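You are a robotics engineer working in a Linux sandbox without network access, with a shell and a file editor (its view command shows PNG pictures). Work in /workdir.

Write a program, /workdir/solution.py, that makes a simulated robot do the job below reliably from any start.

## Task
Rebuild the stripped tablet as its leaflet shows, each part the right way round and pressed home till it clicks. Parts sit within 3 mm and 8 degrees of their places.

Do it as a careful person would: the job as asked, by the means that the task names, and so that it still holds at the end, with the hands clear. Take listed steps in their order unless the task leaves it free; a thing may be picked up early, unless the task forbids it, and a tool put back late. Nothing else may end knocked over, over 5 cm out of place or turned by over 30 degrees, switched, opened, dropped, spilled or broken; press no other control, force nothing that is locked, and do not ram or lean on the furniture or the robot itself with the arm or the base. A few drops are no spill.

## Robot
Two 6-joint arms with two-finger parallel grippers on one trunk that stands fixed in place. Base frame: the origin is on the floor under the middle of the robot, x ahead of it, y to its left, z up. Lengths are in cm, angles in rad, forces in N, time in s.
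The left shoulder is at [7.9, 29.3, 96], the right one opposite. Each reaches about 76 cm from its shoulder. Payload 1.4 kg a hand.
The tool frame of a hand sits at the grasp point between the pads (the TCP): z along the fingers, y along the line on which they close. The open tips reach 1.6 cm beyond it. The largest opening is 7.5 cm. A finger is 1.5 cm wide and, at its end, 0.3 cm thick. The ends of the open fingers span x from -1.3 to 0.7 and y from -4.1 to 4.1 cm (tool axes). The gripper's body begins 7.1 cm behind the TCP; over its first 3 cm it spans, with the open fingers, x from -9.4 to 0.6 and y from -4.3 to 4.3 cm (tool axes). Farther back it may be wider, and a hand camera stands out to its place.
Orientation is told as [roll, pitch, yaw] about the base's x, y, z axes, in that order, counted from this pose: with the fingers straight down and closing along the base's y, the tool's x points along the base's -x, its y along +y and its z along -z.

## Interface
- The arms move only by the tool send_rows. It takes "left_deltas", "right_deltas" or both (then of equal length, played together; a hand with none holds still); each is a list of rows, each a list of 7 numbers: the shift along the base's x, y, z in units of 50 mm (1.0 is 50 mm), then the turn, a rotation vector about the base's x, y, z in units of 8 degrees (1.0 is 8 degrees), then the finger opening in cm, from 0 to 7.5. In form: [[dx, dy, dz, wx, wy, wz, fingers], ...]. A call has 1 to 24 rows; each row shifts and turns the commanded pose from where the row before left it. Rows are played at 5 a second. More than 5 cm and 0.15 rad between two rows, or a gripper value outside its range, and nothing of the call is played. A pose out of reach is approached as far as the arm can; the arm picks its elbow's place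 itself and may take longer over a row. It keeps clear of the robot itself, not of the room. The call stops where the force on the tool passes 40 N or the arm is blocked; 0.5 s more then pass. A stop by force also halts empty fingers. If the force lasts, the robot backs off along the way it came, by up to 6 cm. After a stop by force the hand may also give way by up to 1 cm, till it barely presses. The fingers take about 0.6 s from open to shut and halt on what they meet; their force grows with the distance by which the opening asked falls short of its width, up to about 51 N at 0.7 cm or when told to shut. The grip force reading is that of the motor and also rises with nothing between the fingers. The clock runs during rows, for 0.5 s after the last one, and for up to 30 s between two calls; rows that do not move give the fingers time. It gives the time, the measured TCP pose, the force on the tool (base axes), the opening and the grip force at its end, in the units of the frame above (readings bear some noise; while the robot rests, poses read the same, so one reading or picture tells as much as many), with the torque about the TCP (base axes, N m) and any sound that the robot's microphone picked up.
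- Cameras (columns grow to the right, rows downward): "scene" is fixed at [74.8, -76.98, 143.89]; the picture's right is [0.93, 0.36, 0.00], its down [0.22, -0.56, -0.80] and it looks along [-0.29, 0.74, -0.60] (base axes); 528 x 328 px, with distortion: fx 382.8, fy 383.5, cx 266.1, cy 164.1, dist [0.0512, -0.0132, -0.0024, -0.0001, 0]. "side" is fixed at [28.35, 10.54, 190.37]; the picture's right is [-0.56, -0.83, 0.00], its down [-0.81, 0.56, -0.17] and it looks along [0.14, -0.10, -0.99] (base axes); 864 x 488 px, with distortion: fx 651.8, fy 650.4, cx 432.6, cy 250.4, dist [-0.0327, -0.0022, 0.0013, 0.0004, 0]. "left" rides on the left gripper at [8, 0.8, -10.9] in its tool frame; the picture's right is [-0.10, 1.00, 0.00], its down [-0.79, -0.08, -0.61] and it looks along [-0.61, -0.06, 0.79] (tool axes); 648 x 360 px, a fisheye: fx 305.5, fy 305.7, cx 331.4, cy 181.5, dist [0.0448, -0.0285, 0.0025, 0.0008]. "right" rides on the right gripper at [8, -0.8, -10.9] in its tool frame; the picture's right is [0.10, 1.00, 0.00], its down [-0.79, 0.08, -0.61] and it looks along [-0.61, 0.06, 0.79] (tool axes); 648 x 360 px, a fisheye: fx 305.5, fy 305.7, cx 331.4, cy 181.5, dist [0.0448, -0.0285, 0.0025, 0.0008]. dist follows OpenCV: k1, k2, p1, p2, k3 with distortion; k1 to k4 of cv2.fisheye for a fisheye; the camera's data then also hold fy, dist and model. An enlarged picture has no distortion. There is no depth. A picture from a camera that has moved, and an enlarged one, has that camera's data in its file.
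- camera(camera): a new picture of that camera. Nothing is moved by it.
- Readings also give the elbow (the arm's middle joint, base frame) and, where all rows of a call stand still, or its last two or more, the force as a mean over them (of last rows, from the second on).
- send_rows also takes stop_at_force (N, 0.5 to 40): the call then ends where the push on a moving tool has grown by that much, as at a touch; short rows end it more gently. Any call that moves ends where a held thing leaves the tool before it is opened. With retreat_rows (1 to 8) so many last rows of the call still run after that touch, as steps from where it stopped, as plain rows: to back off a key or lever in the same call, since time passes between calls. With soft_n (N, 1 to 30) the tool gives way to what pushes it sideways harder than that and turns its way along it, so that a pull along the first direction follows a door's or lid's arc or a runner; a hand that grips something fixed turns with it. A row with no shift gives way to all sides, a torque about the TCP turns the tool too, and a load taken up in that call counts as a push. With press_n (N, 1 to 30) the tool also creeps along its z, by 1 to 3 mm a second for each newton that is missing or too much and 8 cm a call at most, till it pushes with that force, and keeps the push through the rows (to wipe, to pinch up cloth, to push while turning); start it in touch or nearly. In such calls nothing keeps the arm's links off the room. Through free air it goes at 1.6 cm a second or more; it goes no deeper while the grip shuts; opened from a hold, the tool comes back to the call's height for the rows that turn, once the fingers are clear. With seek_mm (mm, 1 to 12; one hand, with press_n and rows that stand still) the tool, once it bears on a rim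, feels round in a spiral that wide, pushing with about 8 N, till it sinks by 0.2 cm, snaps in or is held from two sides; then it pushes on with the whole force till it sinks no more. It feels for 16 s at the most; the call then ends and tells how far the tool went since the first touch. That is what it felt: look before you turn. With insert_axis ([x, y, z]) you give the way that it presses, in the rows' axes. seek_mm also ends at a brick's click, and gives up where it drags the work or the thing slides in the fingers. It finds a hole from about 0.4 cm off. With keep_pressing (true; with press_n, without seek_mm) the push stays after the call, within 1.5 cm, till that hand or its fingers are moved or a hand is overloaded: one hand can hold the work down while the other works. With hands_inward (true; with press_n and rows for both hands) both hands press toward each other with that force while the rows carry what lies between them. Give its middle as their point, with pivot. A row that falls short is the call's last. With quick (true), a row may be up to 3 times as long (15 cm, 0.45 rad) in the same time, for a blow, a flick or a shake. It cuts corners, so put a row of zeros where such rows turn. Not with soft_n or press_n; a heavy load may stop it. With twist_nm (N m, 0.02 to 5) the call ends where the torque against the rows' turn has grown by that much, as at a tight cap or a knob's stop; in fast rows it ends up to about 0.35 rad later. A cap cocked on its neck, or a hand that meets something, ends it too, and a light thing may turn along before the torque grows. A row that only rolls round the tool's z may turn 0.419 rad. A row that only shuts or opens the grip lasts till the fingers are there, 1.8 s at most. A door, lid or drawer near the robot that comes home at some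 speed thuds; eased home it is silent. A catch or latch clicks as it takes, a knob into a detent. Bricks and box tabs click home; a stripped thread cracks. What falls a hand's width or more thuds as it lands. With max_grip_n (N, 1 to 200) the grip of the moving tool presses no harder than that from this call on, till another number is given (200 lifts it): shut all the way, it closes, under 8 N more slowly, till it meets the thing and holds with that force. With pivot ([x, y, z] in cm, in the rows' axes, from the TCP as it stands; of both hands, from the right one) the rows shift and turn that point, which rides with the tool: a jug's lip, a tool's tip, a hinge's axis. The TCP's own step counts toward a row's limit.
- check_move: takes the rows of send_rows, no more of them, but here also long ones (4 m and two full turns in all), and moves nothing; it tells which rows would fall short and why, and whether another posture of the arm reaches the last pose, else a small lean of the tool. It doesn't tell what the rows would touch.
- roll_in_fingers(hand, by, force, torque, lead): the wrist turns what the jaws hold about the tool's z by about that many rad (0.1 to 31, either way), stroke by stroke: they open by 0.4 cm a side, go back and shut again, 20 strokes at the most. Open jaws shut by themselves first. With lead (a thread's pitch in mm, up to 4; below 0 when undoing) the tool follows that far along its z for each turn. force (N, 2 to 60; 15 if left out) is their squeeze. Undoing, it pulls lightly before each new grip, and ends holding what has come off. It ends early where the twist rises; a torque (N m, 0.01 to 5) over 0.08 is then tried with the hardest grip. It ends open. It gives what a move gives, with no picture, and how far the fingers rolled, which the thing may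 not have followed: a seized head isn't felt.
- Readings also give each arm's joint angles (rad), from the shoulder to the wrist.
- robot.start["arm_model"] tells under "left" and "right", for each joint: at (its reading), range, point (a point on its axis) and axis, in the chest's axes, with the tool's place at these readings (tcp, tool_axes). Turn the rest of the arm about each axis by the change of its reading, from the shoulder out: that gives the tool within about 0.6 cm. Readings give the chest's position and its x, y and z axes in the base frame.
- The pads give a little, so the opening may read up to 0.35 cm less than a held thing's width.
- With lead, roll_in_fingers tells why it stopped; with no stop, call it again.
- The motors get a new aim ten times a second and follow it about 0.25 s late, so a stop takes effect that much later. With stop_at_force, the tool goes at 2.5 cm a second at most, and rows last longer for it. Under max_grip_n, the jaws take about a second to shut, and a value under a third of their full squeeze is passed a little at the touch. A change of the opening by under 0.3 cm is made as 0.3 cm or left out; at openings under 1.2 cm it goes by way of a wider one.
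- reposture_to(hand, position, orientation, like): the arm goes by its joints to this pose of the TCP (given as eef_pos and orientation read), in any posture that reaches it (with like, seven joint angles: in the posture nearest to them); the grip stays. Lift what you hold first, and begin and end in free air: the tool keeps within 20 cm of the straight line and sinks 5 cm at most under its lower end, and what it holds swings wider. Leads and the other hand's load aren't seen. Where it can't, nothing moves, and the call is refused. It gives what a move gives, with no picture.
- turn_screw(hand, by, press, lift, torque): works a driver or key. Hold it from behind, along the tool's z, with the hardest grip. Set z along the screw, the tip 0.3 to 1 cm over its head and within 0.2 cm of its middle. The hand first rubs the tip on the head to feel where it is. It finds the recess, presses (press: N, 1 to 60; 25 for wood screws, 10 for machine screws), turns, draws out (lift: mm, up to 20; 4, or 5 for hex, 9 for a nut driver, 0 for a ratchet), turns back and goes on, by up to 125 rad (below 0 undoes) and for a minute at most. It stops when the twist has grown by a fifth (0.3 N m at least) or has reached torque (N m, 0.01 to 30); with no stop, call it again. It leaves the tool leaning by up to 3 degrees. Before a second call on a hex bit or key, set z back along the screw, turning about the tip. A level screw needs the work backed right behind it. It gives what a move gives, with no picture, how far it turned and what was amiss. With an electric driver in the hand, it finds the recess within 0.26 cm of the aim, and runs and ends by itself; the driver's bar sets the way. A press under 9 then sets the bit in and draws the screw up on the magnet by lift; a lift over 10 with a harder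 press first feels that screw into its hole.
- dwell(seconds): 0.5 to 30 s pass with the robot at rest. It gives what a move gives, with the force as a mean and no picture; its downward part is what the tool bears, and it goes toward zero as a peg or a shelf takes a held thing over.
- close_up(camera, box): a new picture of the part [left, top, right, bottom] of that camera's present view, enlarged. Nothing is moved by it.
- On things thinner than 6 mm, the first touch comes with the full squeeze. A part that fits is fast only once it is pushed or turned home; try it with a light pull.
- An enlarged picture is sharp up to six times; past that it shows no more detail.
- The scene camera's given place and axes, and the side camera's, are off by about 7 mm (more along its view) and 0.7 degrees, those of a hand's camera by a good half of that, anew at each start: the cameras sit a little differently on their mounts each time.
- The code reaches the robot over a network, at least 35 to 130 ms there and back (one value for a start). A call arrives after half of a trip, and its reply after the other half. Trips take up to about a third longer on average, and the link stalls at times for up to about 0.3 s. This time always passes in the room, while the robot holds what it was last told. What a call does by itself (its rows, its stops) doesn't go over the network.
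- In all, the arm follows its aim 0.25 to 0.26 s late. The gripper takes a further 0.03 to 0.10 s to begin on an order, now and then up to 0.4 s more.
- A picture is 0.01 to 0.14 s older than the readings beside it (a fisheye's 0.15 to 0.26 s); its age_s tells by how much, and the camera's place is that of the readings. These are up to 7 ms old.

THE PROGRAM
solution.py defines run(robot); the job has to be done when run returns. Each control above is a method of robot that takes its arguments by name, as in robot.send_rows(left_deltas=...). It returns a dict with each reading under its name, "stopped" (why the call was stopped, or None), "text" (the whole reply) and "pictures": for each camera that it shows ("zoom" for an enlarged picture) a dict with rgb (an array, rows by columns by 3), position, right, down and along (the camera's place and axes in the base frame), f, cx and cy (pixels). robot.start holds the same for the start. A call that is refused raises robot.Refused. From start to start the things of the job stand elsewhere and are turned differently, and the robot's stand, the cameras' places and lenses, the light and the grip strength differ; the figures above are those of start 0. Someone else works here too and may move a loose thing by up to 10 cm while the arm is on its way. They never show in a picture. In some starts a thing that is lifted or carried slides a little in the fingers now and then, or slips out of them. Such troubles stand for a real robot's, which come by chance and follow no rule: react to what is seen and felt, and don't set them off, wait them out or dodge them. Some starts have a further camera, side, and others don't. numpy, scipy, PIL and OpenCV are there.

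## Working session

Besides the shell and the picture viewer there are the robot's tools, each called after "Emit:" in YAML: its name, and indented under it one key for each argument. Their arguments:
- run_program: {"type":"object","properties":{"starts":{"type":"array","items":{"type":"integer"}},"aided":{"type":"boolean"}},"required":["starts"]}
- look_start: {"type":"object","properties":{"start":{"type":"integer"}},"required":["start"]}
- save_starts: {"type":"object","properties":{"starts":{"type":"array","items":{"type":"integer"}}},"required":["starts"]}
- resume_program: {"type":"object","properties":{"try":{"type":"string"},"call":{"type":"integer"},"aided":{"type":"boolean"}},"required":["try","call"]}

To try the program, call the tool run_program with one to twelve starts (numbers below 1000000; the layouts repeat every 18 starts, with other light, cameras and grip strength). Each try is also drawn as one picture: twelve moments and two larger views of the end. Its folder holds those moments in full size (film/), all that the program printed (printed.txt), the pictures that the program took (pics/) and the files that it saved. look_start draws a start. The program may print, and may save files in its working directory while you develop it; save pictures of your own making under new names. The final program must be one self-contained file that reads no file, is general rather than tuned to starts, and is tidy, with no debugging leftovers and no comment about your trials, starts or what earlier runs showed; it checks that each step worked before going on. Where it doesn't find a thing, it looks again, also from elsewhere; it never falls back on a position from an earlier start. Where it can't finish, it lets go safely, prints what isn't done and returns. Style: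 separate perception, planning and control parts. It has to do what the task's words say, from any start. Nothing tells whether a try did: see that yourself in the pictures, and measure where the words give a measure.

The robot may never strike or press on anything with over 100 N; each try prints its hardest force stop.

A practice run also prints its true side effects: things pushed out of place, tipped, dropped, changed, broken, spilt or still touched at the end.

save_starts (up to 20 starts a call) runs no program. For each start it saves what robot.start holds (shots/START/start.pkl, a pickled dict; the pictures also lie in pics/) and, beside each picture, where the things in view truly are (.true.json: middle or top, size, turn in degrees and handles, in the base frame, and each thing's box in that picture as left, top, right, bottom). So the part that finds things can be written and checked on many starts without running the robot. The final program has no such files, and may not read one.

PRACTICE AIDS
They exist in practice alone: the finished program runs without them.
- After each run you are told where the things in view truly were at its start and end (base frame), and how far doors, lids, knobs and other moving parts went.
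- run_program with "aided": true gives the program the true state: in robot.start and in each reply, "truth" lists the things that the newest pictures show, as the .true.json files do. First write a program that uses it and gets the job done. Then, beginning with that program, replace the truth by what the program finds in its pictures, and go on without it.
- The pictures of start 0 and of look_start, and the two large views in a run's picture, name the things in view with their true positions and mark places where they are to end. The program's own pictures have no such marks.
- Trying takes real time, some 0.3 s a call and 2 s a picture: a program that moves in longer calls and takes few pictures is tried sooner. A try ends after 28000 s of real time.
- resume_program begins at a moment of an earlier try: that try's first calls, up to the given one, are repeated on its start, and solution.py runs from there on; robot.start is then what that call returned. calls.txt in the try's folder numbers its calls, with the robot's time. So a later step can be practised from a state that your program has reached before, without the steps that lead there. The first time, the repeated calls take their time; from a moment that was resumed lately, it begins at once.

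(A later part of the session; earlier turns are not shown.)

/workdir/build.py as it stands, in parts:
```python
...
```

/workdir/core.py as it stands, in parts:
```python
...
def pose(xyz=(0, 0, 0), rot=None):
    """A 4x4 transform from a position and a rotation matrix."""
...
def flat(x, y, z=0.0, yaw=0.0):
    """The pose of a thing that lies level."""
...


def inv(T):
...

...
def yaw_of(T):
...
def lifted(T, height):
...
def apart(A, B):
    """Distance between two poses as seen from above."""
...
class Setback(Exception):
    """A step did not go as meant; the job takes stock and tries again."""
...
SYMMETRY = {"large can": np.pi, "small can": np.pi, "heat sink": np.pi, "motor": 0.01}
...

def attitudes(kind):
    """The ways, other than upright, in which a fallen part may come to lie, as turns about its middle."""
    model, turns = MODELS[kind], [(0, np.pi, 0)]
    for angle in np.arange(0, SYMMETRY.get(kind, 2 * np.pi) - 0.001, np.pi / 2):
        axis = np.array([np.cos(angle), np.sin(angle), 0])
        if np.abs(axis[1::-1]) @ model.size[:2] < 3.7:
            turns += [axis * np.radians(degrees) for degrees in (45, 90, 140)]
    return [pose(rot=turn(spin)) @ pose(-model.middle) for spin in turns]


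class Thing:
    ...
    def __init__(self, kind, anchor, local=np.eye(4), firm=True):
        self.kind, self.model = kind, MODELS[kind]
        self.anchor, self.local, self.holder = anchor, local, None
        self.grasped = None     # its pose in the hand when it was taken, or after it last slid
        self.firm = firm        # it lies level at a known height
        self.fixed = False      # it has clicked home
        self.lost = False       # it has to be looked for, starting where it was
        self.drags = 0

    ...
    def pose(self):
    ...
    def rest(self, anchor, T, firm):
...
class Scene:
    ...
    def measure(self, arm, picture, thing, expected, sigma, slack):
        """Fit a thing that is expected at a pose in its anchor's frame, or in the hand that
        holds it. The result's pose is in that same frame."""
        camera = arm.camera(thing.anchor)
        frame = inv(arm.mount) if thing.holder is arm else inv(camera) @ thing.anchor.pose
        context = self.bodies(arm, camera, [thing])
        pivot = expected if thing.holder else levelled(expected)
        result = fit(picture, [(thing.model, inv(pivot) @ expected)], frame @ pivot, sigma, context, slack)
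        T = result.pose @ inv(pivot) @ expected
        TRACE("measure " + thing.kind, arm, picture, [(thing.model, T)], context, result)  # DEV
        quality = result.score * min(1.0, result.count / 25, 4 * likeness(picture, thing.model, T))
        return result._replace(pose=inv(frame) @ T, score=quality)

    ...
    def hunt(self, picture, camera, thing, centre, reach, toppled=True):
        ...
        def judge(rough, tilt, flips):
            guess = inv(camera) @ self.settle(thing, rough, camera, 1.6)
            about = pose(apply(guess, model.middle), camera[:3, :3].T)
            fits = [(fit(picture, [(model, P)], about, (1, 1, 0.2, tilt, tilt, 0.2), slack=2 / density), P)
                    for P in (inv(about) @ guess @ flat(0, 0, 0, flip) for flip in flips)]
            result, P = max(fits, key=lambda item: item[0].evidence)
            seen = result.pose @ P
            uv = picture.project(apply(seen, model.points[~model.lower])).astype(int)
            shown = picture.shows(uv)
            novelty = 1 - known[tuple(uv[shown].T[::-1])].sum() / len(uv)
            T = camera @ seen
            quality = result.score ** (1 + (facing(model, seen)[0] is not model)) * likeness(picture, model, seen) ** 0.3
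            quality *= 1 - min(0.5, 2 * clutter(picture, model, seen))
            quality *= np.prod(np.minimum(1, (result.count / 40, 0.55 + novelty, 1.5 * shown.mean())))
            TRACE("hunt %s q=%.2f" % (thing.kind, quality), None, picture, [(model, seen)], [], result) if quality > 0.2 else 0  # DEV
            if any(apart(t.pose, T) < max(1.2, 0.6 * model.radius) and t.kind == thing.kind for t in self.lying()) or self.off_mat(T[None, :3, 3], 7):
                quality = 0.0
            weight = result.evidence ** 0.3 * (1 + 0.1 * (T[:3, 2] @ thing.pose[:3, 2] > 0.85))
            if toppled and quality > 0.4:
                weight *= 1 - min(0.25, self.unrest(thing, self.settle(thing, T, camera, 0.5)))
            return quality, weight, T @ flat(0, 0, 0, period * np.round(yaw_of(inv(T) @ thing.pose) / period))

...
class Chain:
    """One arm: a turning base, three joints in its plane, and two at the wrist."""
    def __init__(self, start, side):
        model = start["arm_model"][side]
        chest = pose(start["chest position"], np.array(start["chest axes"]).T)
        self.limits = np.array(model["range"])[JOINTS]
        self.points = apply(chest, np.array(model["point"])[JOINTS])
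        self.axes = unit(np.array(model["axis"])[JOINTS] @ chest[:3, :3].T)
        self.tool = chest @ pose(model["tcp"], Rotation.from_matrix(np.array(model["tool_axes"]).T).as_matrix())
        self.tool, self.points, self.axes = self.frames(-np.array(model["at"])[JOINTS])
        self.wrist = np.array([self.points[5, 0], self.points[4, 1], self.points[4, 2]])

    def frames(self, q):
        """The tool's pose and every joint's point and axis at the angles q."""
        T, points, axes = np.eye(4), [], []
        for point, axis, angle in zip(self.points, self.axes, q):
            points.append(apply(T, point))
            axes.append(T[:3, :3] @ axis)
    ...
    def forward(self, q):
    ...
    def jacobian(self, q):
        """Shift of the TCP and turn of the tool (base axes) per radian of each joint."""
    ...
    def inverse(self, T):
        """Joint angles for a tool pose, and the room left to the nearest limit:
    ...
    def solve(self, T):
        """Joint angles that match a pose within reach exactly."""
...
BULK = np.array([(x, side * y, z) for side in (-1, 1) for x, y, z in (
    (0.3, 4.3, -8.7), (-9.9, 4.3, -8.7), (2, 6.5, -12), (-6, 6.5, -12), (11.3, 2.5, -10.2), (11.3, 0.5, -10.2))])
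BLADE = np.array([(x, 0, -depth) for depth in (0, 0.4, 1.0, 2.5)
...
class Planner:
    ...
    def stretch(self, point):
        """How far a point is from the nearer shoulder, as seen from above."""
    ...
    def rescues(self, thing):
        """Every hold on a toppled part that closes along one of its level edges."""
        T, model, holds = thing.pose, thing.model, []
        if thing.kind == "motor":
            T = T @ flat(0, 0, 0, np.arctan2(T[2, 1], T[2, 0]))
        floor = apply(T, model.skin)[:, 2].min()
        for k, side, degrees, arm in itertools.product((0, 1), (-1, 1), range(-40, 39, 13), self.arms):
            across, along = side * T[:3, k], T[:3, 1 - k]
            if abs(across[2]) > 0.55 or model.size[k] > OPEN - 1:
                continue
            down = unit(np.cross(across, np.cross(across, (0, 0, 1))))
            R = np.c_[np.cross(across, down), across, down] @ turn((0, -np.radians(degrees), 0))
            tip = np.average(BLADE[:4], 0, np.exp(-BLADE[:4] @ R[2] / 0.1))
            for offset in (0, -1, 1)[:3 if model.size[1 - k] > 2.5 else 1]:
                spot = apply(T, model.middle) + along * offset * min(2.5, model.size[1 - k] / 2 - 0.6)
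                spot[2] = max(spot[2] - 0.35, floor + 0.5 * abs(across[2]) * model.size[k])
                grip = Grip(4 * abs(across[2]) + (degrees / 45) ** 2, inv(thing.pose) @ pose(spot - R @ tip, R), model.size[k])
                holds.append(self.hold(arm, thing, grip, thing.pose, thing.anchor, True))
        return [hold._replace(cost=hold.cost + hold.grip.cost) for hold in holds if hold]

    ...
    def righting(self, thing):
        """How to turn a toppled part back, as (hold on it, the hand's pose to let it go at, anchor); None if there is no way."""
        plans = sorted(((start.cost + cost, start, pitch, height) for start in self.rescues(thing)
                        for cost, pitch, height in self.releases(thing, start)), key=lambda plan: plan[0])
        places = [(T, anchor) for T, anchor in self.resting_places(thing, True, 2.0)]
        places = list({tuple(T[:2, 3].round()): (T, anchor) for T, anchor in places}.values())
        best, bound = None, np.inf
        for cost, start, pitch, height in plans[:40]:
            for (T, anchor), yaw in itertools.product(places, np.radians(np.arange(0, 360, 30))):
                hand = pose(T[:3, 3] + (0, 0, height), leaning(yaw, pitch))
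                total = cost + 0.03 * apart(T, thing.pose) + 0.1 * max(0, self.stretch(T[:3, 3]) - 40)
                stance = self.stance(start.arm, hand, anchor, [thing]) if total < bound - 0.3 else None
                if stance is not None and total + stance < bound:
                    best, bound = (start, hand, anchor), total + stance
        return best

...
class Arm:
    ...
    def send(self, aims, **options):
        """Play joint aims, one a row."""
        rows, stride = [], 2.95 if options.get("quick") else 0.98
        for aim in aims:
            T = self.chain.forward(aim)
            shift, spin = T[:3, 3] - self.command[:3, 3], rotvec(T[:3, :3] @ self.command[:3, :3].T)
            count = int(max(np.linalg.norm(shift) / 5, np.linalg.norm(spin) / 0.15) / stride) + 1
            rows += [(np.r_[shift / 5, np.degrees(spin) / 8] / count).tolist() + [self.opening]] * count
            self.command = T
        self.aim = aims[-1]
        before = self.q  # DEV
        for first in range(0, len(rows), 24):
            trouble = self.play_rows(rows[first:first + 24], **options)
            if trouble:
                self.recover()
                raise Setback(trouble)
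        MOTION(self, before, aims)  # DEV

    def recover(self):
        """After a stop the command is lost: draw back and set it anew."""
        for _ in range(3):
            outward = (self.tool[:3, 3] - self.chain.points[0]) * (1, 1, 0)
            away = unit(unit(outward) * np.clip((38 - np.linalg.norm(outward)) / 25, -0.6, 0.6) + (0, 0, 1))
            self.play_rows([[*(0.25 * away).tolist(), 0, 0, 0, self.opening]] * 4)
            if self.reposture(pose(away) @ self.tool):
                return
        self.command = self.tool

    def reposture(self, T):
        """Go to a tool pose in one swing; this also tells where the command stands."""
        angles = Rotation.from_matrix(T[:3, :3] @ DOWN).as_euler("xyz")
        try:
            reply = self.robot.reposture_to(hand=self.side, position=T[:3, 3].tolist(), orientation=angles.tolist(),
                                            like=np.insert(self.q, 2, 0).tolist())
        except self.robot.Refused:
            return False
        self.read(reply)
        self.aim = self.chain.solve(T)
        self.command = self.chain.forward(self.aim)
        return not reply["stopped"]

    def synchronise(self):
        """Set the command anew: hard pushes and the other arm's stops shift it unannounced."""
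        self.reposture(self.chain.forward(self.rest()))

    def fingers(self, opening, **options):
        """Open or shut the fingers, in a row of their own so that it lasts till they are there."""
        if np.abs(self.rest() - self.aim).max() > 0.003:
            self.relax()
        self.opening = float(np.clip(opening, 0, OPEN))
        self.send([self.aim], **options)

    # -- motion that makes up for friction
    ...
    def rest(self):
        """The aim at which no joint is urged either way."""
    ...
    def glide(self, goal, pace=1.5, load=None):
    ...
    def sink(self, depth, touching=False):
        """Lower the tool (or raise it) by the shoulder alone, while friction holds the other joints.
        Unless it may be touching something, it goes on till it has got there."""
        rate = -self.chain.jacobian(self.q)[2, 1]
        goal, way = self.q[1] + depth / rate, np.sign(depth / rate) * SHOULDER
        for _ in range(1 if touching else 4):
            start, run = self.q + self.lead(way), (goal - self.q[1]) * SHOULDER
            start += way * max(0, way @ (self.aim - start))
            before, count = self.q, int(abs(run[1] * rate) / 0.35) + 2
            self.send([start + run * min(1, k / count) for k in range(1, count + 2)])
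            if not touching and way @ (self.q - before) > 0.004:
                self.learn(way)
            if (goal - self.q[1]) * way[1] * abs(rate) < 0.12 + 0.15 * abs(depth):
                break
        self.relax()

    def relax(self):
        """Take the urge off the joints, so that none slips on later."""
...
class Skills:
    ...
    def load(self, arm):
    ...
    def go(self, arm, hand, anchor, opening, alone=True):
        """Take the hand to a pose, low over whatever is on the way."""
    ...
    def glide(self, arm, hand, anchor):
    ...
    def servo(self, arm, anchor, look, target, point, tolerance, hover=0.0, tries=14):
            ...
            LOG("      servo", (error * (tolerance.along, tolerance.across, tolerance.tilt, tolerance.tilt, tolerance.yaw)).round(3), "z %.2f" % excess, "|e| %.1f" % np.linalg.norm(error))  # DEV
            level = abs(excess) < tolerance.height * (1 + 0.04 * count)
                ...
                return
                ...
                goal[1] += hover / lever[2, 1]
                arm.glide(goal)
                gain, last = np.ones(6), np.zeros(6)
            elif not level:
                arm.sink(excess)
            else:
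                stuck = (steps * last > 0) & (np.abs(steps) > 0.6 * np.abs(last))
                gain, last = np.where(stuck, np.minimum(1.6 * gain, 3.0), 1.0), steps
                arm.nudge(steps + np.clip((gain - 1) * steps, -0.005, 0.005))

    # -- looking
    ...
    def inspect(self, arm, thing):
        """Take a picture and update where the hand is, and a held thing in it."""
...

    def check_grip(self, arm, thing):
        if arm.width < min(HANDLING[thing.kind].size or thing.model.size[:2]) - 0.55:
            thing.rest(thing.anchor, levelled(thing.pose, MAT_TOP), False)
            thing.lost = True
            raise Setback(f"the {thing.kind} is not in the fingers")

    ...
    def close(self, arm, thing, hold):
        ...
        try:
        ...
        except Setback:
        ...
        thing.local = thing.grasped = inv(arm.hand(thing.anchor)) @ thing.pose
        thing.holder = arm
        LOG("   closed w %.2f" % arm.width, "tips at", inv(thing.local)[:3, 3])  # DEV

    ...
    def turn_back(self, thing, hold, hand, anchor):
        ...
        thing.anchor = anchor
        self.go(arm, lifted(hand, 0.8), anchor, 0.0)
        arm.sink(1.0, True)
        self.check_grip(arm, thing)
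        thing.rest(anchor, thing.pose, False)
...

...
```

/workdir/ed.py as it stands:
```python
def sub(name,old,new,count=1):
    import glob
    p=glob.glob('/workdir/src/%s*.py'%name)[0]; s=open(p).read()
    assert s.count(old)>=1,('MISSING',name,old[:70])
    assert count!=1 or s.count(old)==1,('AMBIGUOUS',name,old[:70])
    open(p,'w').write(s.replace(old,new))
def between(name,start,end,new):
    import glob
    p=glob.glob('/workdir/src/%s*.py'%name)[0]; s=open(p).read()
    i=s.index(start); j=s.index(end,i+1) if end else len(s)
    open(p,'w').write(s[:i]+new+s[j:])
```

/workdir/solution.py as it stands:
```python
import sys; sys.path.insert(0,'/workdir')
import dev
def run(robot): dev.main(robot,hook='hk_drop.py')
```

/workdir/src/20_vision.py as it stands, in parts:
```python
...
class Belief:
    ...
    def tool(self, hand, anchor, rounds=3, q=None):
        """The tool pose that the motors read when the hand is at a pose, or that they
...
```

```bash
cd /workdir && cat src/60_job.py
```

```text
# ============================================================================
# Job
# ============================================================================

SETTLED = 0.11          # a part may be let go when no corner is farther off its seat than this
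PRESSABLE = 0.22        # ... and pressed when none is farther off than this
STROKES = 12, 18, 24, 30, 36    # the ever firmer pushes that take a part home
ATTEMPTS = 14
MISHAPS = Setback, np.linalg.LinAlgError, cv2.error, ValueError
LOOKOUTS = (30, 99, -5), (39, 103, 20)      # x, z and lean in degrees of a hand that overlooks the table


class Job(Skills):
    """The leaflet's steps, each checked before the next is begun."""

    def __init__(self, robot):
        super().__init__(robot)
        self.robot = robot
        self.cameras = [name for name in ("side", "scene") if name in robot.start["pictures"]]
        self.worker = None      # the hand that handled a part last
        self.left, self.trouble = list(SEATS), None

    # -- finding things

    def enlarged(self, camera, overview, centre, radius):
        """A fixed camera's close-up of a place on the mat; None if that is out of its view."""
        square = np.c_[rounded(*centre[:2], 2 * radius, 2 * radius), np.full(4, MAT_TOP + 0.5)]
        uv = np.clip(overview.project(apply(inv(overview.told), square)), 0, overview.shape[::-1])
        if np.ptp(uv, axis=0).min() < 20:
            return None
        view = np.r_[uv.min(0), uv.max(0)].round().astype(int).tolist()
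        return Picture(self.robot.close_up(camera=camera, box=view)["pictures"]["zoom"])

    def overviews(self, hands=False):
        """Pictures of the whole table as (camera, picture): the fixed cameras', then the hands' if wanted."""
        for arm in self.arms:
            if not arm.parked:
                self.park(arm)
        for camera in self.cameras:
            yield camera, Picture(self.robot.camera(camera=camera)["pictures"][camera])
        for arm in self.arms if hands else ():
            for x, z, degrees in LOOKOUTS:
                arm.parked = False
                arm.glide(arm.chain.solve(pose((x, arm.chain.points[0, 1] * 0.6, z), leaning(0, np.radians(degrees)))), 4.0)
                yield arm.side, Picture(self.robot.camera(camera=arm.side)["pictures"][arm.side])
            self.park(arm)

    def locate(self, name):
        """The pose of the shell, a tray or the cover, from the first camera that shows it well."""
        group = [(MODELS[name], np.eye(4))]
        group += [(MODELS[kind], flat(x, y, PEDESTAL)) for kind, x, y in TRAYS.get(name, []) if kind != "battery"]
        height = MAT_TOP + {"shell": SHELL_FLOOR, "cover": 0}.get(name, TRAY_FLOOR)
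        yaws = np.radians(np.arange(-180, 180, 5) if name == "cover" else np.arange(-150, -29, 5))
        best = 0.0, None
        for camera, overview in self.overviews(hands=True):
            tilt = 0.03 if camera in self.cameras else 0.08
            for _, T in search(overview, overview.told, group, np.array([50, 8, height]), 48, yaws, 2):
                picture = self.enlarged(camera, overview, T[:3, 3], group[0][0].radius + 3)
                for flip in (0, np.pi)[:1 + (name == "cover")] if picture else ():
                    guess = inv(picture.told) @ T @ flat(0, 0, 0, flip)
                    result = fit(picture, group, guess, (2, 2, 2, tilt, tilt, 0.1), slack=1.5)
                    TRACE("locate " + name + " " + camera, None, picture, [(m, result.pose @ P) for m, P in group], [], result)  # DEV
                    if result.score > best[0] and result.count > 100:
                        best = result.score, levelled(at_height(picture.told @ result.pose, picture.told, height))
                if best[0] > 0.55:
                    return best[1]
        if best[0] < 0.35:
            raise Setback(f"the {name} was not found")
        return best[1]

    def survey(self):
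        """Find the shell, the trays, the cover and the batteries."""
        for name in ("shell", *TRAYS):
            self.scene.add_base(name, self.insist(self.locate, name))
        self.scene.add("cover", self.shell, inv(self.shell.pose) @ self.insist(self.locate, "cover"), False)
        self.planner.choose_berth()
        batteries = [self.scene.add("battery", self.shell, np.eye(4), False) for _ in range(2)]
        for battery in batteries:
            battery.lost = True
        candidates = self.insist(self.scan, batteries[0])
        for arm in self.arms:
            self.insist(self.calibrate, arm)
        for battery in batteries:
            self.confirm(battery, candidates)

    def insist(self, action, *arguments):
        """Do something, again after a setback."""
        for _ in range(2):
            try:
                return action(*arguments)
            except MISHAPS:
                LOG("   SETBACK", __import__("traceback").format_exc()[-200:])  # DEV
                continue
        return action(*arguments)

    def scan(self, thing):
        """Where the fixed cameras' close-ups show things like a lost one, the likeliest first."""
        found = []
        for camera, overview in self.overviews():
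            for x, y in itertools.product((-42, -14, 14, 42), (-6, 16)):
                centre = apply(self.scene.mat, (x, y, 0))
                picture = self.enlarged(camera, overview, centre, 20)
                found += self.scene.hunt(picture, picture.told, thing, centre, 16, False) if picture else []
        distinct = []
        for _, T in sorted(found, key=lambda item: -item[0]):
            distinct += [T] if all(apart(T, U) > 4.5 for U in distinct) else []
        return distinct[:5]

    def calibrate(self, arm):
        """Find where the arm's camera sits relative to its fingertips, and the shell relative to both."""
        pictures, side = [], np.sign(arm.chain.points[0, 1])
        for x, y in ((-5, -4), (-8, -1), (-3, 0), (-6, 2), (0, -4), (-9, -4)):
            vantage = self.planner.vantage(apply(self.shell.pose, (x * side, y, 0)), self.shell, 22, [arm])
            self.go(arm, vantage[1], self.shell, OPEN)
            pictures.append(arm.picture())
            mount = find_fingertips(pictures, arm.mount, arm.width) if len(pictures) > 2 else None
            if mount is not None:
                LOG("   mount", arm.side, mount[:3, 3] - arm.mount[:3, 3])  # DEV
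                arm.mount = mount
                break
        else:
            raise Setback(f"the {arm.side} hand's camera does not show its fingertips")
        if not self.scene.sight(arm, pictures[-1], self.shell, reach=7.0):
            if not self.look_at(self.shell.pose[:3, 3], self.shell, 32, WIDE_VIEW, arms=[arm])[2]:
                raise Setback("the shell does not show to the hand")

    def look_for(self, thing, place, distance, reach, **choice):
        """Look for a lost thing round a place with a hand's camera. Returns the best find's quality and pose."""
        anchor, point = self.scene.nearest_anchor(place), np.r_[place[:2, 3], MAT_TOP + 0.5]
        try:
            view = WIDE_VIEW if thing.model.radius > 4 else CLOSE_VIEW
            arm, picture, _ = self.look_at(point, anchor, distance, view, **choice)
        except Setback:
            return 0.0, None
        return next(iter(self.scene.hunt(picture, arm.camera(anchor), thing, point, reach)), (0.0, None))

    def confirm(self, thing, candidates):
        """Take a close look at likely places of a lost thing, till one of them holds it.
        One that stands on edge is looked in the face, to tell its top from its underside."""
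        distance = 20 + 0.6 * thing.model.radius
        while candidates:
            quality, T = self.look_for(thing, candidates.pop(0), distance, 5.0)
            if quality > 0.58 and abs(T[2, 2]) < 0.6:
                second = self.look_for(thing, T, distance, 2.0, normal=T[:3, 2])
                quality, T = second if second[0] > 0.58 else (quality, T)
            if quality > 0.58:
                LOG("   found", thing.kind, "%.2f" % quality, T[:3, 3], "yaw %.0f tilt %.0f" % (np.degrees(yaw_of(T)), np.degrees(tilt_of(T))))  # DEV
                thing.rest(self.scene.nearest_anchor(T), T, False)
                return True
        return False

    def find(self, thing):
        """Look for a lost thing where it was and round there, then over the whole mat. False if it isn't found."""
        def sweep(places, distance):
            for place in places:
                _, T = self.look_for(thing, place, distance, 10.0)
                if T is not None and self.confirm(thing, [T]):
                    return True
            return False

        was = thing.pose
        near = [was] + [was @ flat(0, 0, 0, angle) @ flat(9, 0) for angle in np.radians(np.arange(0, 360, 60))]
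        mat = [self.scene.mat @ flat(x, y) for x in range(-48, 49, 12) for y in (-12, -1, 10, 21)]
        return (sweep(near, 26) or self.confirm(thing, self.scan(thing))
                or sweep(sorted(mat, key=lambda T: apart(T, was)), 26) or sweep(near, 21))

    # -- the steps

    def carry(self, thing, goal, allowed, aside=False):
        """Take a thing one leg of its way to the goal."""
        if thing.toppled:
            return self.put_down(thing) if thing.holder else self.right(thing)
        held = thing.holder and Hold(0, thing.holder, Grip(0, inv(thing.local), thing.holder.width + 0.15), None, None)
        starts = [held] if held else self.planner.holds(thing, thing.pose, thing.anchor, True)
        effort = min((start.cost + start.grip.cost for start in starts), default=np.inf)
        if effort > 4.5:
            cost, shift = self.planner.haul(thing)
            LOG("   haul %.1f against %.1f" % (cost, effort), shift)  # DEV
            if cost + 1.5 + 3 * thing.drags < effort:
                return self.drag(thing, shift)
        route = self.planner.route(thing, goal, starts, aside)
        if held and not route:
            return self.put_down(thing)
        if not route:
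            raise Setback(f"the {thing.kind} is out of reach")
        start, end, anchor, final = route
        LOG("   route", start.arm.side, "cost %.1f + %.1f" % (start.cost, end.cost), "pitch %.0f" % np.degrees(tilt_of(start.grip.hand @ pose(rot=DOWN))), "at", start.grip.hand[:3, 3], "w %.1f open %.1f" % (start.grip.width, end.opening), start.opening, "final" if final else unstep(inv(self.shell.pose) @ end.pose), "tilt %.2f" % tilt_of(end.pose))  # DEV
        if not held:
            self.pick(start, thing)
        self.worker = self.place(end, thing, anchor, allowed if final else 0.4 + 0.08 * thing.model.radius, final and thing.kind == "cover")

    def right(self, thing):
        """Take one step towards setting a toppled part upright."""
        plan = self.planner.righting(thing)
        if plan is None or plan[0].cost > 9 + 4 * thing.drags:
            shift = self.planner.haul(thing)[1]
            if shift is not None:
                return self.drag(thing, shift)
        if plan is None:
            raise Setback(f"the {thing.kind} has toppled out of reach")
        LOG("   righting", plan[0].arm.side, "cost %.1f" % plan[0].cost, "tilt %.0f ->" % np.degrees(tilt_of(thing.pose)), "%.0f" % np.degrees(tilt_of(plan[1] @ inv(plan[0].grip.hand))), "hand tilt %.0f -> %.0f" % tuple(np.degrees(tilt_of(H @ pose(rot=DOWN))) for H in (thing.pose @ plan[0].grip.hand, plan[1])), "w %.1f at" % plan[0].grip.width, plan[1][:3, 3])  # DEV
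        self.turn_back(thing, *plan)

    def put_down(self, thing):
        """Lay a held thing down right where it is."""
        arm, anchor = thing.holder, thing.anchor
        T = lifted(thing.pose, -self.scene.clearance(thing, thing.pose))
        with contextlib.suppress(Setback):
            arm.glide(arm.belief.joints(lifted(T, 0.5) @ inv(thing.local), anchor))
            arm.sink(0.9, True)
        arm.fingers(arm.width + 1.2)
        thing.rest(anchor, T, False)
        arm.sink(-2.0)

    def in_the_way(self, thing):
        """Whether a loose thing lies on the shell, on its berth or on top of another part."""
        if self.planner.on_berth(thing.model, thing.pose):
            return True
        others = [t for t in self.scene.lying([thing]) if t.kind not in TRAYS and t.kind != "battery"]
        skip = [t for t in self.scene.things if t not in others or t.pose[2, 3] > thing.pose[2, 3] - 0.1 and t.kind != "shell"]
        return self.scene.under(thing.model, thing.pose, skip, 0.3).max() > MAT_TOP

    def persist(self, thing, action, attempts=ATTEMPTS):
        """Repeat an action on a thing till it says that it is done, getting over setbacks."""
        self.planner.snags.clear()
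        for _ in range(attempts):
            self.errand = None
            try:
                if thing.holder:
                    self.check_grip(thing.holder, thing)
                if thing.lost and not self.find(thing):
                    self.trouble = f"the {thing.kind} was not found"
                    return False
                if action():
                    return True
            except MISHAPS as setback:
                LOG("   SETBACK", setback if isinstance(setback, Setback) else __import__("traceback").format_exc())  # DEV
                self.trouble = str(setback)
                self.planner.snags += [self.errand] if self.errand else []
        return False

    def clear_batteries(self):
        """Move batteries that are in the way onto the mat."""
        goal = self.shell.pose @ flat(0, -1.2)
        for battery in [t for t in self.scene.things if t.kind == "battery" and not t.fixed]:
            def clear():
                if battery.holder or self.in_the_way(battery):
                    return self.carry(battery, goal, 0.6, aside=True)
                return True

            LOG("== clear battery", battery.pose[:3, 3])  # DEV
            self.persist(battery, clear)

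    def move_shell(self, goal, top, spot):
        """Slide the shell to a goal by a fingertip on a spot of the thing that is on top."""
        def look(arm, limit=2.5):
            self.scene.sight(arm, arm.picture(), self.shell, reach=10.0, limit=limit)

        def step_on():
            shift = (goal[:3, 3] - self.shell.pose[:3, 3]) * (1, 1, 0)
            LOG("   shell at", unstep(inv(self.scene.mat) @ self.shell.pose))  # DEV
            if np.linalg.norm(shift) < 2:
                return True
            arm, went = self.slide(top, [spot], shift, 10, look)
            self.scene.move_anchor(self.shell, pose(went) @ self.shell.pose)
            look(arm, 0.0)

        self.persist(top, step_on, 5)

    def home(self, seat):
        """A seat's pose, as the shell and the main board now lie."""
        frame = self.shell.pose
        if seat.kind in ON_MAIN_BOARD:
            frame = self.scene.first("main board").pose @ inv(flat(*SEATS[0].at))
        return frame @ flat(*seat.at)

    def fit_part(self, seat):
        """Bring a part to its seat and press it home. False if that failed."""
        spare = [t for t in self.scene.things if t.kind == seat.kind and not t.fixed]
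        thing = min(spare, key=lambda t: apart(t.pose, self.home(seat)) + 100 * t.lost)
        slack = 1.5 if seat.kind in ("heat sink", "ribbon") else 1.0
        spots, tried = HANDLING[seat.kind].spots, []
        for arm in self.arms:
            arm.clicks = 0

        def step_on():
            if not thing.holder and any(arm.pops for arm in self.arms):
                return self.refasten(thing)
            home = self.home(seat)
            off = np.inf if thing.holder or thing.toppled else misfit(thing.model, thing.pose, home)
            if any(arm.clicks for arm in self.arms) and off < 0.45:
                return self.check_seated(thing, seat)
            if off > PRESSABLE * slack * (0.6 if tried else 1) or len(tried) > len(spots):
                tried.clear()
                return self.carry(thing, lifted(home, PROUD), SETTLED * slack)
            thing.firm = True
            tried.append(spots[len(tried) % len(spots)])
            self.worker = self.press(thing, tried[-1], STROKES, self.worker)
            if not self.worker.clicks:
                self.look_over(thing)

        CHECKPOINT(self, "== fit " + seat.kind)  # DEV
        self.trouble = "it did not click home"
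        return self.persist(thing, step_on)

    def refasten(self, thing):
        """Something has popped loose while a part was handled: press its neighbours till one clicks."""
        def gap(other):
            beyond = np.abs(apply(inv(other.pose) @ thing.pose, thing.model.points)[:, :2]) - other.model.size[:2] / 2
            return np.linalg.norm(np.maximum(beyond, 0), axis=1).min()

        def bare(other):
            return self.scene.ground(other.pose[None, :3, 3])[0] < other.pose[2, 3] + other.model.high[2] + 0.02

        neighbours = [t for t in self.scene.things if t.fixed and gap(t) < 2.5 and bare(t)]
        for other in sorted(neighbours, key=gap)[:3]:
            for arm in self.arms:
                arm.clicks = 0
            LOG("   refasten", other.kind)  # DEV
            if self.press(other, HANDLING[other.kind].spots[0], STROKES[:4], self.worker).clicks:
                break
        for arm in self.arms:
            arm.clicks = arm.pops = 0

    def look_over(self, thing, sure=False):
        """See how a part lies after it has been pressed. Returns how well it showed."""
        if thing.kind == "cover":
            thing.firm = False
            return self.watch(self.worker, thing)
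        return self.observe(self.worker, thing, sure=sure)

    def check_seated(self, thing, seat):
        """After a click, see that the part lies in its seat; if in doubt, look again from above."""
        home = self.home(seat)
        thing.rest(self.shell, home, True)
        thing.fixed = self.look_over(thing, True) > 0.6 and misfit(thing.model, thing.pose, home) < 0.3
        if not thing.fixed and thing.kind != "cover":
            thing.rest(self.shell, home, True)
            self.worker = self.look_at(home[:3, 3], self.shell, 19)[0]
            if self.look_over(thing) < 0.75 and misfit(thing.model, thing.pose, home) < 0.6:
                thing.rest(self.shell, home, True)
        home = self.home(seat)
        LOG("   DONE", seat.kind, REPORT(self, thing, home))  # DEV
        thing.fixed = misfit(thing.model, thing.pose, home) < 0.3
        if thing.fixed:
            thing.rest(self.shell, levelled(home @ step(0.6 * unstep(inv(home) @ thing.pose)), home[2, 3]), True)
        for arm in self.arms:
            arm.clicks = 0
        return thing.fixed

    def finish(self):
        """Let go of everything and take the hands clear."""
        for arm in self.arms:
            try:
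                for thing in [t for t in self.scene.things if t.holder is arm]:
                    self.put_down(thing)
                if not arm.parked:
                    self.park(arm)
            except Setback as setback:
                print(f"The {arm.side} hand could not be taken clear: {setback}.")

    def run(self):
        try:
            if not self.scene.things:
                self.survey()
            CHECKPOINT(self, "surveyed")  # DEV
            self.clear_batteries()
            self.move_shell(self.planner.berth, self.scene.bases["shell"], (0, -3))
            while self.left and self.fit_part(self.left[0]):
                del self.left[0]
            if not self.left and apart(self.shell.pose, self.scene.mat) > 3:
                self.move_shell(self.scene.mat, self.scene.first("cover"), (0, 0))
        except MISHAPS as setback:
            self.trouble = str(setback)
        finally:
            self.finish()
        if self.left:
            print(f"Not done ({self.trouble}): {', '.join(seat.kind for seat in self.left)}.")
        else:
            print("Done: every part has clicked home.")


def run(robot):
    Job(robot).run()
```

```bash
cd /workdir && cat dev.py hk_drop.py hk_opts.py sm.py && ls runs | tail -8 && cat t36.py
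```

```text
import core,pickle,time,os,traceback,shutil
from core import *
np.set_printoptions(precision=3,suppress=True,linewidth=200)
N=[0]; SPY=[None]; T0=time.time()
NAMES={'tablet main board':'main board','tablet socket board':'socket board','large shield can':'large can','small shield can':'small can','copper heat sink':'heat sink','tablet ribbon':'ribbon','vibration motor':'motor','tablet speaker':'speaker','tablet battery':'battery'}
def log(*a):
    s=SPY[0]
    with open('log.txt','a') as f: print('%4d %6.1f'%(s.n,s.clock) if s else '',*a,file=f)
def trace(tag,arm,picture,group,context,result):
    if not hasattr(picture,'n'):
        N[0]+=1; picture.n=N[0]
    key={id(m):k for k,m in MODELS.items()}
    os.makedirs('tr',exist_ok=True)
    f='tr/%04d.pkl'%picture.n
    if not os.path.exists(f):
        pickle.dump(dict(jpg=cv2.imencode('.jpg',picture.rgb.astype(np.uint8),[1,90,cv2.IMWRITE_JPEG_SAMPLING_FACTOR,cv2.IMWRITE_JPEG_SAMPLING_FACTOR_444])[1],f=picture.f,c=picture.c,lens=picture.lens,dist=picture.dist,told=picture.told,mount=arm.mount if arm else None,width=arm.width if arm else None,side=arm.side if arm else None,q=arm.q if arm else None),open(f,'wb'))
    pickle.dump((tag,[(key[id(m)],T) for m,T in group],[(key[id(m)],T) for m,T in context],result.score),open(f,'ab'))
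    log('        #%d %s %.2f %d'%(picture.n,tag,result.score,result.count))
def motion(arm,before,aims):
    with open('arm.pkl','ab') as f: pickle.dump((SPY[0].n,arm.side,before,np.array(aims),arm.q,arm.play.copy(),arm.width),f)
def report(job,thing,home):
    s=SPY[0]; txt=str(unstep(inv(home)@thing.pose))
    c=[t for t in s.truth or [] if NAMES.get(t['name'],t['name']).split()[-1] in thing.kind and np.hypot(*(np.array(t['centre'][:2])-home[:2,3]))<2]
    return txt+' '+' '.join('TRUE %s %s yaw %s tilt %s z %s'%(t['name'],t['centre'],t['yaw'],t['tilt'],t['foot_top_z']) for t in c)
def truth(thing):
    t={k:v for x in SPY[0].truth or [] for k in ('cover','shell') for v in [x] if k in x['name']}
    return ' '.join('%s %s %s %s %s'%(k,v['centre'],v['yaw'],v['tilt'],v['foot_top_z']) for k,v in t.items())
class Spy:
    """counts calls, keeps last truth"""
    def __init__(s,robot): s.r=robot; s.n=0; s.truth=robot.start.get('truth'); s.start=robot.start; s.Refused=robot.Refused; s.clock=0; s.pics=0; SPY[0]=s
    def __getattr__(s,name):
        f=getattr(s.r,name)
        def g(**k):
            s.n+=1; s.pics+=name in('close_up','camera')
            r=f(**k); s.truth=r.get('truth') or s.truth; s.clock=float(r['text'].split('clock:')[1].split()[0]) if 'clock:' in r['text'] else s.clock; s.last=r
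            if r.get('stopped'): log('   STOPPED',name,r['stopped'])
            return r
        return g
class P(pickle.Pickler):
    def persistent_id(s,o):
        if isinstance(o,Spy): return 'spy'
        if isinstance(o,Model): return next(k for k,m in MODELS.items() if m is o)
class U(pickle.Unpickler):
    def find_class(s,m,n): return Job if n=='Dropper' else super().find_class(m,n)
    def persistent_load(s,k): return SPY[0] if k=='spy' else MODELS[k]
def checkpoint(job,name):
    os.makedirs('ck',exist_ok=True); s=SPY[0]
    with open('ck/%d.pkl'%s.n,'wb') as f: P(f).dump((job,s.n,N[0]))
    log('CHECKPOINT',s.n,name,'pics %d real %.0fs cpu %.0fs'%(s.pics,time.time()-T0,time.process_time()))
def main(robot,only=None,resume=None,noside=False,hook=None):
    """only: indexes of SEATS to do; resume: (run, call)"""
    robot=Spy(robot); core.TRACE=trace; core.MOTION=motion; core.LOG=log; core.REPORT=report; core.TRUTH=truth; core.CHECKPOINT=checkpoint
    shutil.copy('/workdir/core.py','core_used.txt')
    num=int(os.getcwd().split('start')[-1].split('/')[0]) if 'start' in os.getcwd() else -1
    only,resume,noside,hook=(v.get(num) if isinstance(v,dict) else v for v in (only,resume,noside,hook))
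    if noside: robot.start['pictures'].pop('side',None)
    try:
        if resume:
            job,robot.n,N[0]=U(open('/workdir/runs/%s/ck/%d.pkl'%resume,'rb')).load()
        else: job=Job(robot)
        if only is not None: job.left=[s for k,s in enumerate(SEATS) if k in only and s in job.left]
        if hook: exec(open('/workdir/'+hook).read(),dict(globals(),job=job,robot=robot))
        else: job.run()
    except Exception:
        log(traceback.format_exc()); print(traceback.format_exc()[-400:])
    print('calls %d pics %d clock %.0f real %.0f cpu %.0f'%(robot.n,robot.pics,robot.clock,time.time()-T0,time.process_time()))
# practice harness: lets each part fall once on its way, then runs the normal recovery
num=int(os.getcwd().split('start')[-1].split('/')[0]); rng=np.random.default_rng(num)
exec(open('/workdir/hk_opts.py').read())
mode=MODE.get(num,MODE.get(None)); pending=[None]
def true_of(thing):
    c=[t for t in robot.truth or [] if NAMES.get(t['name'],t['name']).split()[-1] in thing.kind and np.hypot(*(np.array(t['centre'][:2])-thing.pose[:2,3]))<12]
    return ' | '.join('%s %s yaw %s tilt %s'%(t['name'][-10:],t['centre'],t['yaw'],t['tilt']) for t in c)
class Dropper(Job):
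    def find(self,thing):
        checkpoint(self,'lost '+thing.kind); r=Job.find(self,thing); log('   FIND',r,thing.kind,apply(thing.pose,thing.model.middle),'tilt %.0f'%np.degrees(tilt_of(thing.pose)),'TRUE',true_of(thing)); return r
    def place(self,hold,thing,anchor,allowed,watched=False):
        if pending[0]!=thing.kind or hold.arm is not thing.holder: return Job.place(self,hold,thing,anchor,allowed,watched)
        pending[0]=None; arm=hold.arm
        if mode=='natural':
            raw=Arm.play_rows
            def cut(self_,rows,**k):
                if len(rows)<7 or self_ is not arm: return raw(self_,rows,**k)
                Arm.play_rows=raw; n=int(rng.uniform(.1,.9)*len(rows))
                raw(self_,rows[:n]+[r[:6]+[min(7.5,float(arm.width)+1.5)] for r in rows[n:n+3]]); arm.opening=0.
                log('   TESTDROP',thing.kind,'from',thing.pose[:3,3]); return 'test drop'
            Arm.play_rows=cut
            try: return Job.place(self,hold,thing,anchor,allowed,watched)
            finally: Arm.play_rows=raw
        for _ in range(300):
            s=rng.uniform(0,1); p=(1-s)*thing.pose[:3,3]+s*hold.pose[:3,3]+np.r_[rng.normal(0,2,2),0]
            p[2]=MAT_TOP+rng.uniform(5,7)+thing.model.radius*.5
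            H=pose(p,leaning(rng.uniform(-2,2),np.radians(rng.choice([-55,-40,62,70]))))
            if self.planner.stance(arm,H,thing.anchor,[thing]) is not None and apply(H,BULK)[:,2].min()>MAT_TOP+1.5: break
        self.go(arm,H,thing.anchor,0.)
        log('   TESTDROP',thing.kind,'from',thing.pose[:3,3],'tilt %.0f'%np.degrees(tilt_of(thing.pose)))
        arm.fingers(arm.width+1.5); arm.fingers(0); raise Setback('test drop')
    def fit_part(self,seat):
        pending[0]=seat.kind if seat.kind!='cover' else None
        if not Job.fit_part(self,seat):
            log('   FAILED',seat.kind,self.trouble); self.finish()
            if seat.kind=='main board': return False
        return True
import __main__,sys
sys.modules['dev'].Dropper=Dropper; Dropper.__module__='dev'
job.__class__=Dropper
job.run()
MODE={None:'natural'}
"""sm.py RUN...: one line per part: seconds, legs, landings, presses, last force, setbacks"""
import sys,re,glob
for pat in sys.argv[1:]:
  for d in sorted(glob.glob(f'/workdir/runs/{pat}*')):
    try: L=open(d+'/log.txt').read().split('\n')
    except FileNotFoundError: continue
    out=[];cur=None;t0=0
    for l in L:
        m=re.match(r'\s*(\d+)\s+([\d.]+)\s+(.*)',l)
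        if not m: continue
        n,t,x=int(m[1]),float(m[2]),m[3]
        if '== fit' in x or '== clear' in x or cur is None:
            cur=dict(name='survey' if cur is None else 'clear' if 'clear' in x else re.search(r'== fit (.*?) pics',x)[1],n=n,t=t if cur else 0,legs=0,land=0,press=0,f=0,sb=[],done=False); out.append(cur)
        cur['t1']=t
        cur['legs']+=x.startswith('route'); cur['land']+=x.startswith('landed')
        if x.startswith('pushed'):
            f=int(x.split()[1]); cur['press']+=f<=cur['f'] or not cur['f']; cur['f']=f; cur['lag']=x.split()[3]
        if x.startswith('SETBACK'): cur['sb'].append(re.sub(r'stopped in row \d+ \(\w+ hand\): |the |; .*|\(.*','',x[8:])[:28])
        if x.startswith('SLID'): cur['sb'].append('slid')
        if x.startswith('JUMP'): cur['sb'].append('J')
        if x.startswith('HEARD') and 'snap' not in x: cur['sb'].append(x[13:25].upper())
        cur['done']|=x.startswith('DONE')
    print(d.split('/')[-1],'; '.join('%s@%d %ds%s%s%s f%d%s'%(''.join(w[:4] for w in c['name'].split()),c['n'],c['t1']-c['t'],' L%d'%c['legs']*(c['legs']>1),' l%d'%c['land']*(c['land']>c['legs']+1),' P%d'%c['press']*(c['press']>1),c['f'],' ['+','.join('%s%s'%(s,'*%d'%c['sb'].count(s)*(c['sb'].count(s)>1)) for s in dict.fromkeys(c['sb']))+']' if c['sb'] else '') for c in out if c['t1']>c['t'] or c['legs']).replace(' f0',''))
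026_start49
026_start53
026_start54
026_start56
027_start61
028_start1
029_start62
029_start63
"""t36.py RUN... [-p pic,pic] [-v]: replay the hunts that ended in 'found' against the truth"""
import dev,core,time,re,sys,multiprocessing as mp
from dev import *
from show import loadtr
class S: pass
SPY[0]=S(); cv2.setNumThreads(1)
def cases(run):
    ck=last=None; out=[]; pics=[]
    for l in open(run+'/log.txt'):
        m=re.match(r'\s*(\d+)\s+[\d.]+\s+(.*)',l)
        if not m: continue
        x=m[2]
        if x.startswith('CHECKPOINT') and 'lost' in x: ck=int(x.split()[1]); pics=[]
        if x.startswith('#') and 'hunt' in x: pics.append(int(x.split()[0][1:]))
        if x.startswith('FIND True'):
            P=np.array(re.search(r'\[(.*?)\]',x)[1].split(),float); tr=[(np.hypot(*(np.array(eval('['+a+']'))-P)[:2]),int(t)) for a,t in re.findall(r'\[([^\[\]]*?,.*?)\] yaw \S+ tilt (\d+)',x)]
            tr=[t for t in sorted(tr) if t[0]<3.5]
            out.append((run,ck,pics[-1],P,tr[0][1] if tr else None))
    return out
def one(c):
    run,ck,k,P,tilt=c
    J,n,N0=U(open(f'{run}/ck/{ck}.pkl','rb')).load(); p,d,fits=loadtr(run,k); sg=[f for f in fits if f[0]=='sight']
    kind=[f for f in fits if f[0].startswith('hunt')][0][1][0][0]; th=[t for t in J.scene.things if t.lost and t.kind==kind][0]
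    if not d['side']: return None
    arm=next(a for a in J.arms if a.side==d['side']); sg=[f for f in sg if f[3]>.55]
    cam=J.scene.bases[sg[-1][1][0][0]].pose@inv(sg[-1][1][0][1]) if sg else arm.belief.hand(d['q'],J.scene.nearest_anchor(pose(P)))@arm.mount
    t0=time.time(); f=J.scene.hunt(p,cam,th,P,5.); dt=time.time()-t0
    got=(f[0][0],np.degrees(tilt_of(f[0][1])),np.hypot(*(apply(f[0][1],th.model.middle)-P)[:2])) if f else (0,0,0)
    ok=got[0]<.58 if tilt is None else got[0]>=.58 and abs(got[1]-tilt)<20 and got[2]<1.5
    return ok,'%s %s:%d %s true %s -> q %.2f tilt %.0f off %.1f %.0fs | '%('ok ' if ok else 'BAD',run[-2:],k,kind[:8],tilt,*got,dt)+' '.join('%.2f/%.0f'%(q,np.degrees(tilt_of(T))) for q,T in f[1:5]),got[0],tilt
if __name__=='__main__':
    a=sys.argv[1:]; only=set(map(int,a[a.index('-p')+1].split(','))) if '-p' in a else None
    C=[c for r in a if 'start' in r for c in cases('runs/'+r) if not only or c[2] in only]
    R=[r for r in (mp.Pool(2).map(one,C,1) if len(C)>1 else map(one,C)) if r]
    for ok,t,q,tilt in R:
        if not ok or '-v' in a or (q<.72 if tilt is not None else q>.5): print(t)
    print(sum(r[0] for r in R),'of',len(R))
```

```bash
cd /workdir && python - <<'EOF'
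import pickle,core,numpy as np
from core import *
np.set_printoptions(precision=3,suppress=True)
s=pickle.load(open('shots/1/start.pkl','rb'))
c=Chain(s,'left'); print(c.limits); print(c.points); print(c.axes)
base, shoulder, elbow, forearm = c.points[:4]
print(np.arctan2(*(forearm-elbow)[[0,2]]))
EOF
grep -n "SETBACK" runs/029_start6*/log.txt | sed 's/.*SETBACK//' | cut -c1-90 | sort | uniq -c | sort -rn | head -30
```

```text
[[-2.583  3.019]
 [-1.536  2.059]
 [ 0.035  3.054]
 [-1.536  1.536]
 [ 0.035  3.107]
 [-2.059  2.059]]
[[  5.996  29.999  91.91 ]
 [  8.     29.999  96.   ]
 [  8.006  29.998 122.397]
 [  2.007  30.002 146.893]
 [ -1.939  29.998 154.286]
 [  2.01   26.465 154.286]]
[[ 0.  0. -1.]
 [ 0.  1.  0.]
 [ 0.  1. -0.]
 [ 0.  1.  0.]
 [-1.  0.  0.]
 [ 0.  1. -0.]]
-0.24016120351142978
    117  right hand out of reach, approached as far as the arm can: row 1 (row 1: joint 4 at its e
     26  test drop
      9  the antenna is not where it was
      4  the heat sink is not where it was
      4  the fingers missed the main board
      3  the motor is not in the fingers
      3  the motor has moved
      3  the fingers missed the heat sink
      2  the work is not where it was
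      2  the speaker is not in the fingers
      2  the socket board is not in the fingers
      2  the small can is not in the fingers
      2  the selfie camera is not in the fingers
      2  the ribbon is not in the fingers
      2  the rear camera is not in the fingers
      2  the modem is not in the fingers
      2  the main board is not in the fingers
      2  the large can is not in the fingers
      2  the heat sink is not in the fingers
      2  the headphone socket can't be taken as planned
      2  the battery is not in the fingers
      2  the antenna is out of reach
      2  the antenna is not in the fingers
      2  out of reach
      1  the speaker has moved
      1  the motor is not where it was
      1  the motor can't be taken as planned
      1  the modem can't be taken as planned
      1  the headphone socket is not in the fingers
      1  the fingers missed the large can
```

```bash
cd /workdir && grep -h "STOPPED" runs/02*/log.txt | sed 's/.*STOPPED//; s/row [0-9]*/row N/; s/[0-9.]* N/X N/' | cut -c1-150 | sort | uniq -c | sort -rn | head; cat > e23.py <<'EOF'
from ed import *
sub('30','''        self.wrist = np.array([self.points[5, 0], self.points[4, 1], self.points[4, 2]])
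''','''        self.wrist = np.array([self.points[5, 0], self.points[4, 1], self.points[4, 2]])
        self.limits[2, 0] = -np.arctan2(*(self.points[3] - self.points[2])[[0, 2]])     # a straight elbow

    def within(self, q, margin):
        """The nearest joint angles that keep a margin from the limits."""
        return np.clip(q, self.limits[:, 0] + margin, self.limits[:, 1] - margin)
''')
sub('40','''        rows, stride = [], 2.95 if options.get("quick") else 0.98
''','''        rows, stride = [], 2.95 if options.get("quick") else 0.98
        aims = self.chain.within(aims, 0.015)
''')
sub('40','''            if self.reposture(pose(away) @ self.tool):
''','''            if self.reposture(self.chain.within(self.chain.inverse(pose(away) @ self.tool)[0], 0.15)):
''')
sub('40','''    def reposture(self, T):
        """Go to a tool pose in one swing; this also tells where the command stands."""
''','''    def reposture(self, q):
        """Go to joint angles in one swing; this also tells where the command stands."""
        T = self.chain.forward(q)
''')
sub('40','''        self.aim = self.chain.solve(T)
        self.command = self.chain.forward(self.aim)
''','''        self.aim, self.command = q, T
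''')
sub('40','''        self.reposture(self.chain.forward(self.rest()))''','''        self.reposture(self.chain.within(self.rest(), 0.03))''')
sub('40','''        Unless it may be touching something, it goes on till it has got there."""
        rate = -self.chain.jacobian(self.q)[2, 1]
''','''        Unless it may be touching something, it goes on till it has got there. Returns how far it sank."""
        rate, height = -self.chain.jacobian(self.q)[2, 1], self.tool[2, 3]
''')
sub('40','''                break
        self.relax()
''','''                break
        self.relax()
        return height - self.tool[2, 3]
''')
sub('50','''                arm.glide(goal)
                gain, last = np.ones(6), np.zeros(6)
            elif not level:
                arm.sink(excess)
''','''                arm.glide(goal)
                gain, last = np.ones(6), np.zeros(6)
                if np.abs(arm.q - goal).max() > 0.08:
                    raise Setback("the hand has met something")
            elif not level:
                sunk = arm.sink(excess)
                if hover and excess > 0.5 and sunk < 0.2 * excess:
                    raise Setback("the hand has met something")
''')
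sub('50','''        self.go(arm, lifted(hand, 0.8), anchor, 0.0)
        arm.sink(1.0, True)
''','''        self.go(arm, lifted(hand, 2.5), anchor, 0.0)
        self.inspect(arm, thing)
        self.glide(arm, lifted(hand, 0.8), anchor)
        arm.sink(1.0, True)
''')
sub('35','''                total = cost + 0.03 * apart(T, thing.pose) + 0.1 * max(0, self.stretch(T[:3, 3]) - 40)
''','''                stretch = np.linalg.norm(T[:2, 3] - start.arm.chain.points[0, :2])
                total = cost + 0.03 * apart(T, thing.pose) + 0.15 * max(0, abs(stretch - 37) - 5)
''')
sub('35','range(-40, 39, 13)','range(-26, 40, 13)')
sub('35','''    (0.3, 4.3, -8.7), (-9.9, 4.3, -8.7), (2, 6.5, -12), (-6, 6.5, -12), (11.3, 2.5, -10.2), (11.3, 0.5, -10.2))])''',
'''    (0.3, 4.3, -8.7), (-9.9, 4.3, -8.7), (-9.9, 1.4, -8.7), (2, 6.5, -12), (-6, 6.5, -12),
    (11.3, 2.5, -10.2), (11.3, 0.5, -10.2))])''')
sub('25','''def attitudes(kind):''','''def alike(kind, T, reference):
    """Of the poses in which a part looks as at T, the one that is turned least from a reference."""
    period = SYMMETRY.get(kind, 2 * np.pi)
    return T @ flat(0, 0, 0, period * np.round(yaw_of(inv(T) @ reference) / period))


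def attitudes(kind):''')
sub('25','''T @ flat(0, 0, 0, period * np.round(yaw_of(inv(T) @ thing.pose) / period))''','''alike(thing.kind, T, thing.pose)''')
sub('25','''        return result._replace(pose=inv(frame) @ T, score=quality)''','''        return result._replace(pose=alike(thing.kind, inv(frame) @ T, expected), score=quality)''')
sub('25','''        self.grasped = None     # its pose in the hand when it was taken, or after it last slid
''','''        self.grasped = None     # its pose in the hand when it was taken, or after it last slid
        self.width = None       # the fingers' opening when it was taken
''')
sub('50','''    def check_grip(self, arm, thing):
''','''    def check_grip(self, arm, thing):
        if abs(arm.width - thing.width) > 0.3:
            arm.fingers(0)
''')
sub('50','''        thing.holder = arm
''','''        thing.holder, thing.width = arm, arm.width
''')
EOF
python e23.py && python build.py dev "" && cat solution.py
```

```text
      8  send_rows stopped in rowX N (right hand): the held thing left the tool; the commanded pose is now the measured one
      6  send_rows stopped in rowX N (left hand): the arm was blocked (hand on something outside); the commanded pose is now the measured one
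      4  send_rows stopped in rowX N (right hand): the arm was blocked (hand on something outside); the commanded pose is now the measured one
      3  send_rows stopped in rowX N (left hand): the held thing left the tool; the commanded pose is now the measured one
      1  send_rows stopped in rowX N (right hand): the force on the tool passed its limit at 40 N (the readings are from after the stop); the commanded pose i
import sys; sys.path.insert(0,'/workdir')
import dev
def run(robot): dev.main(robot,)
```

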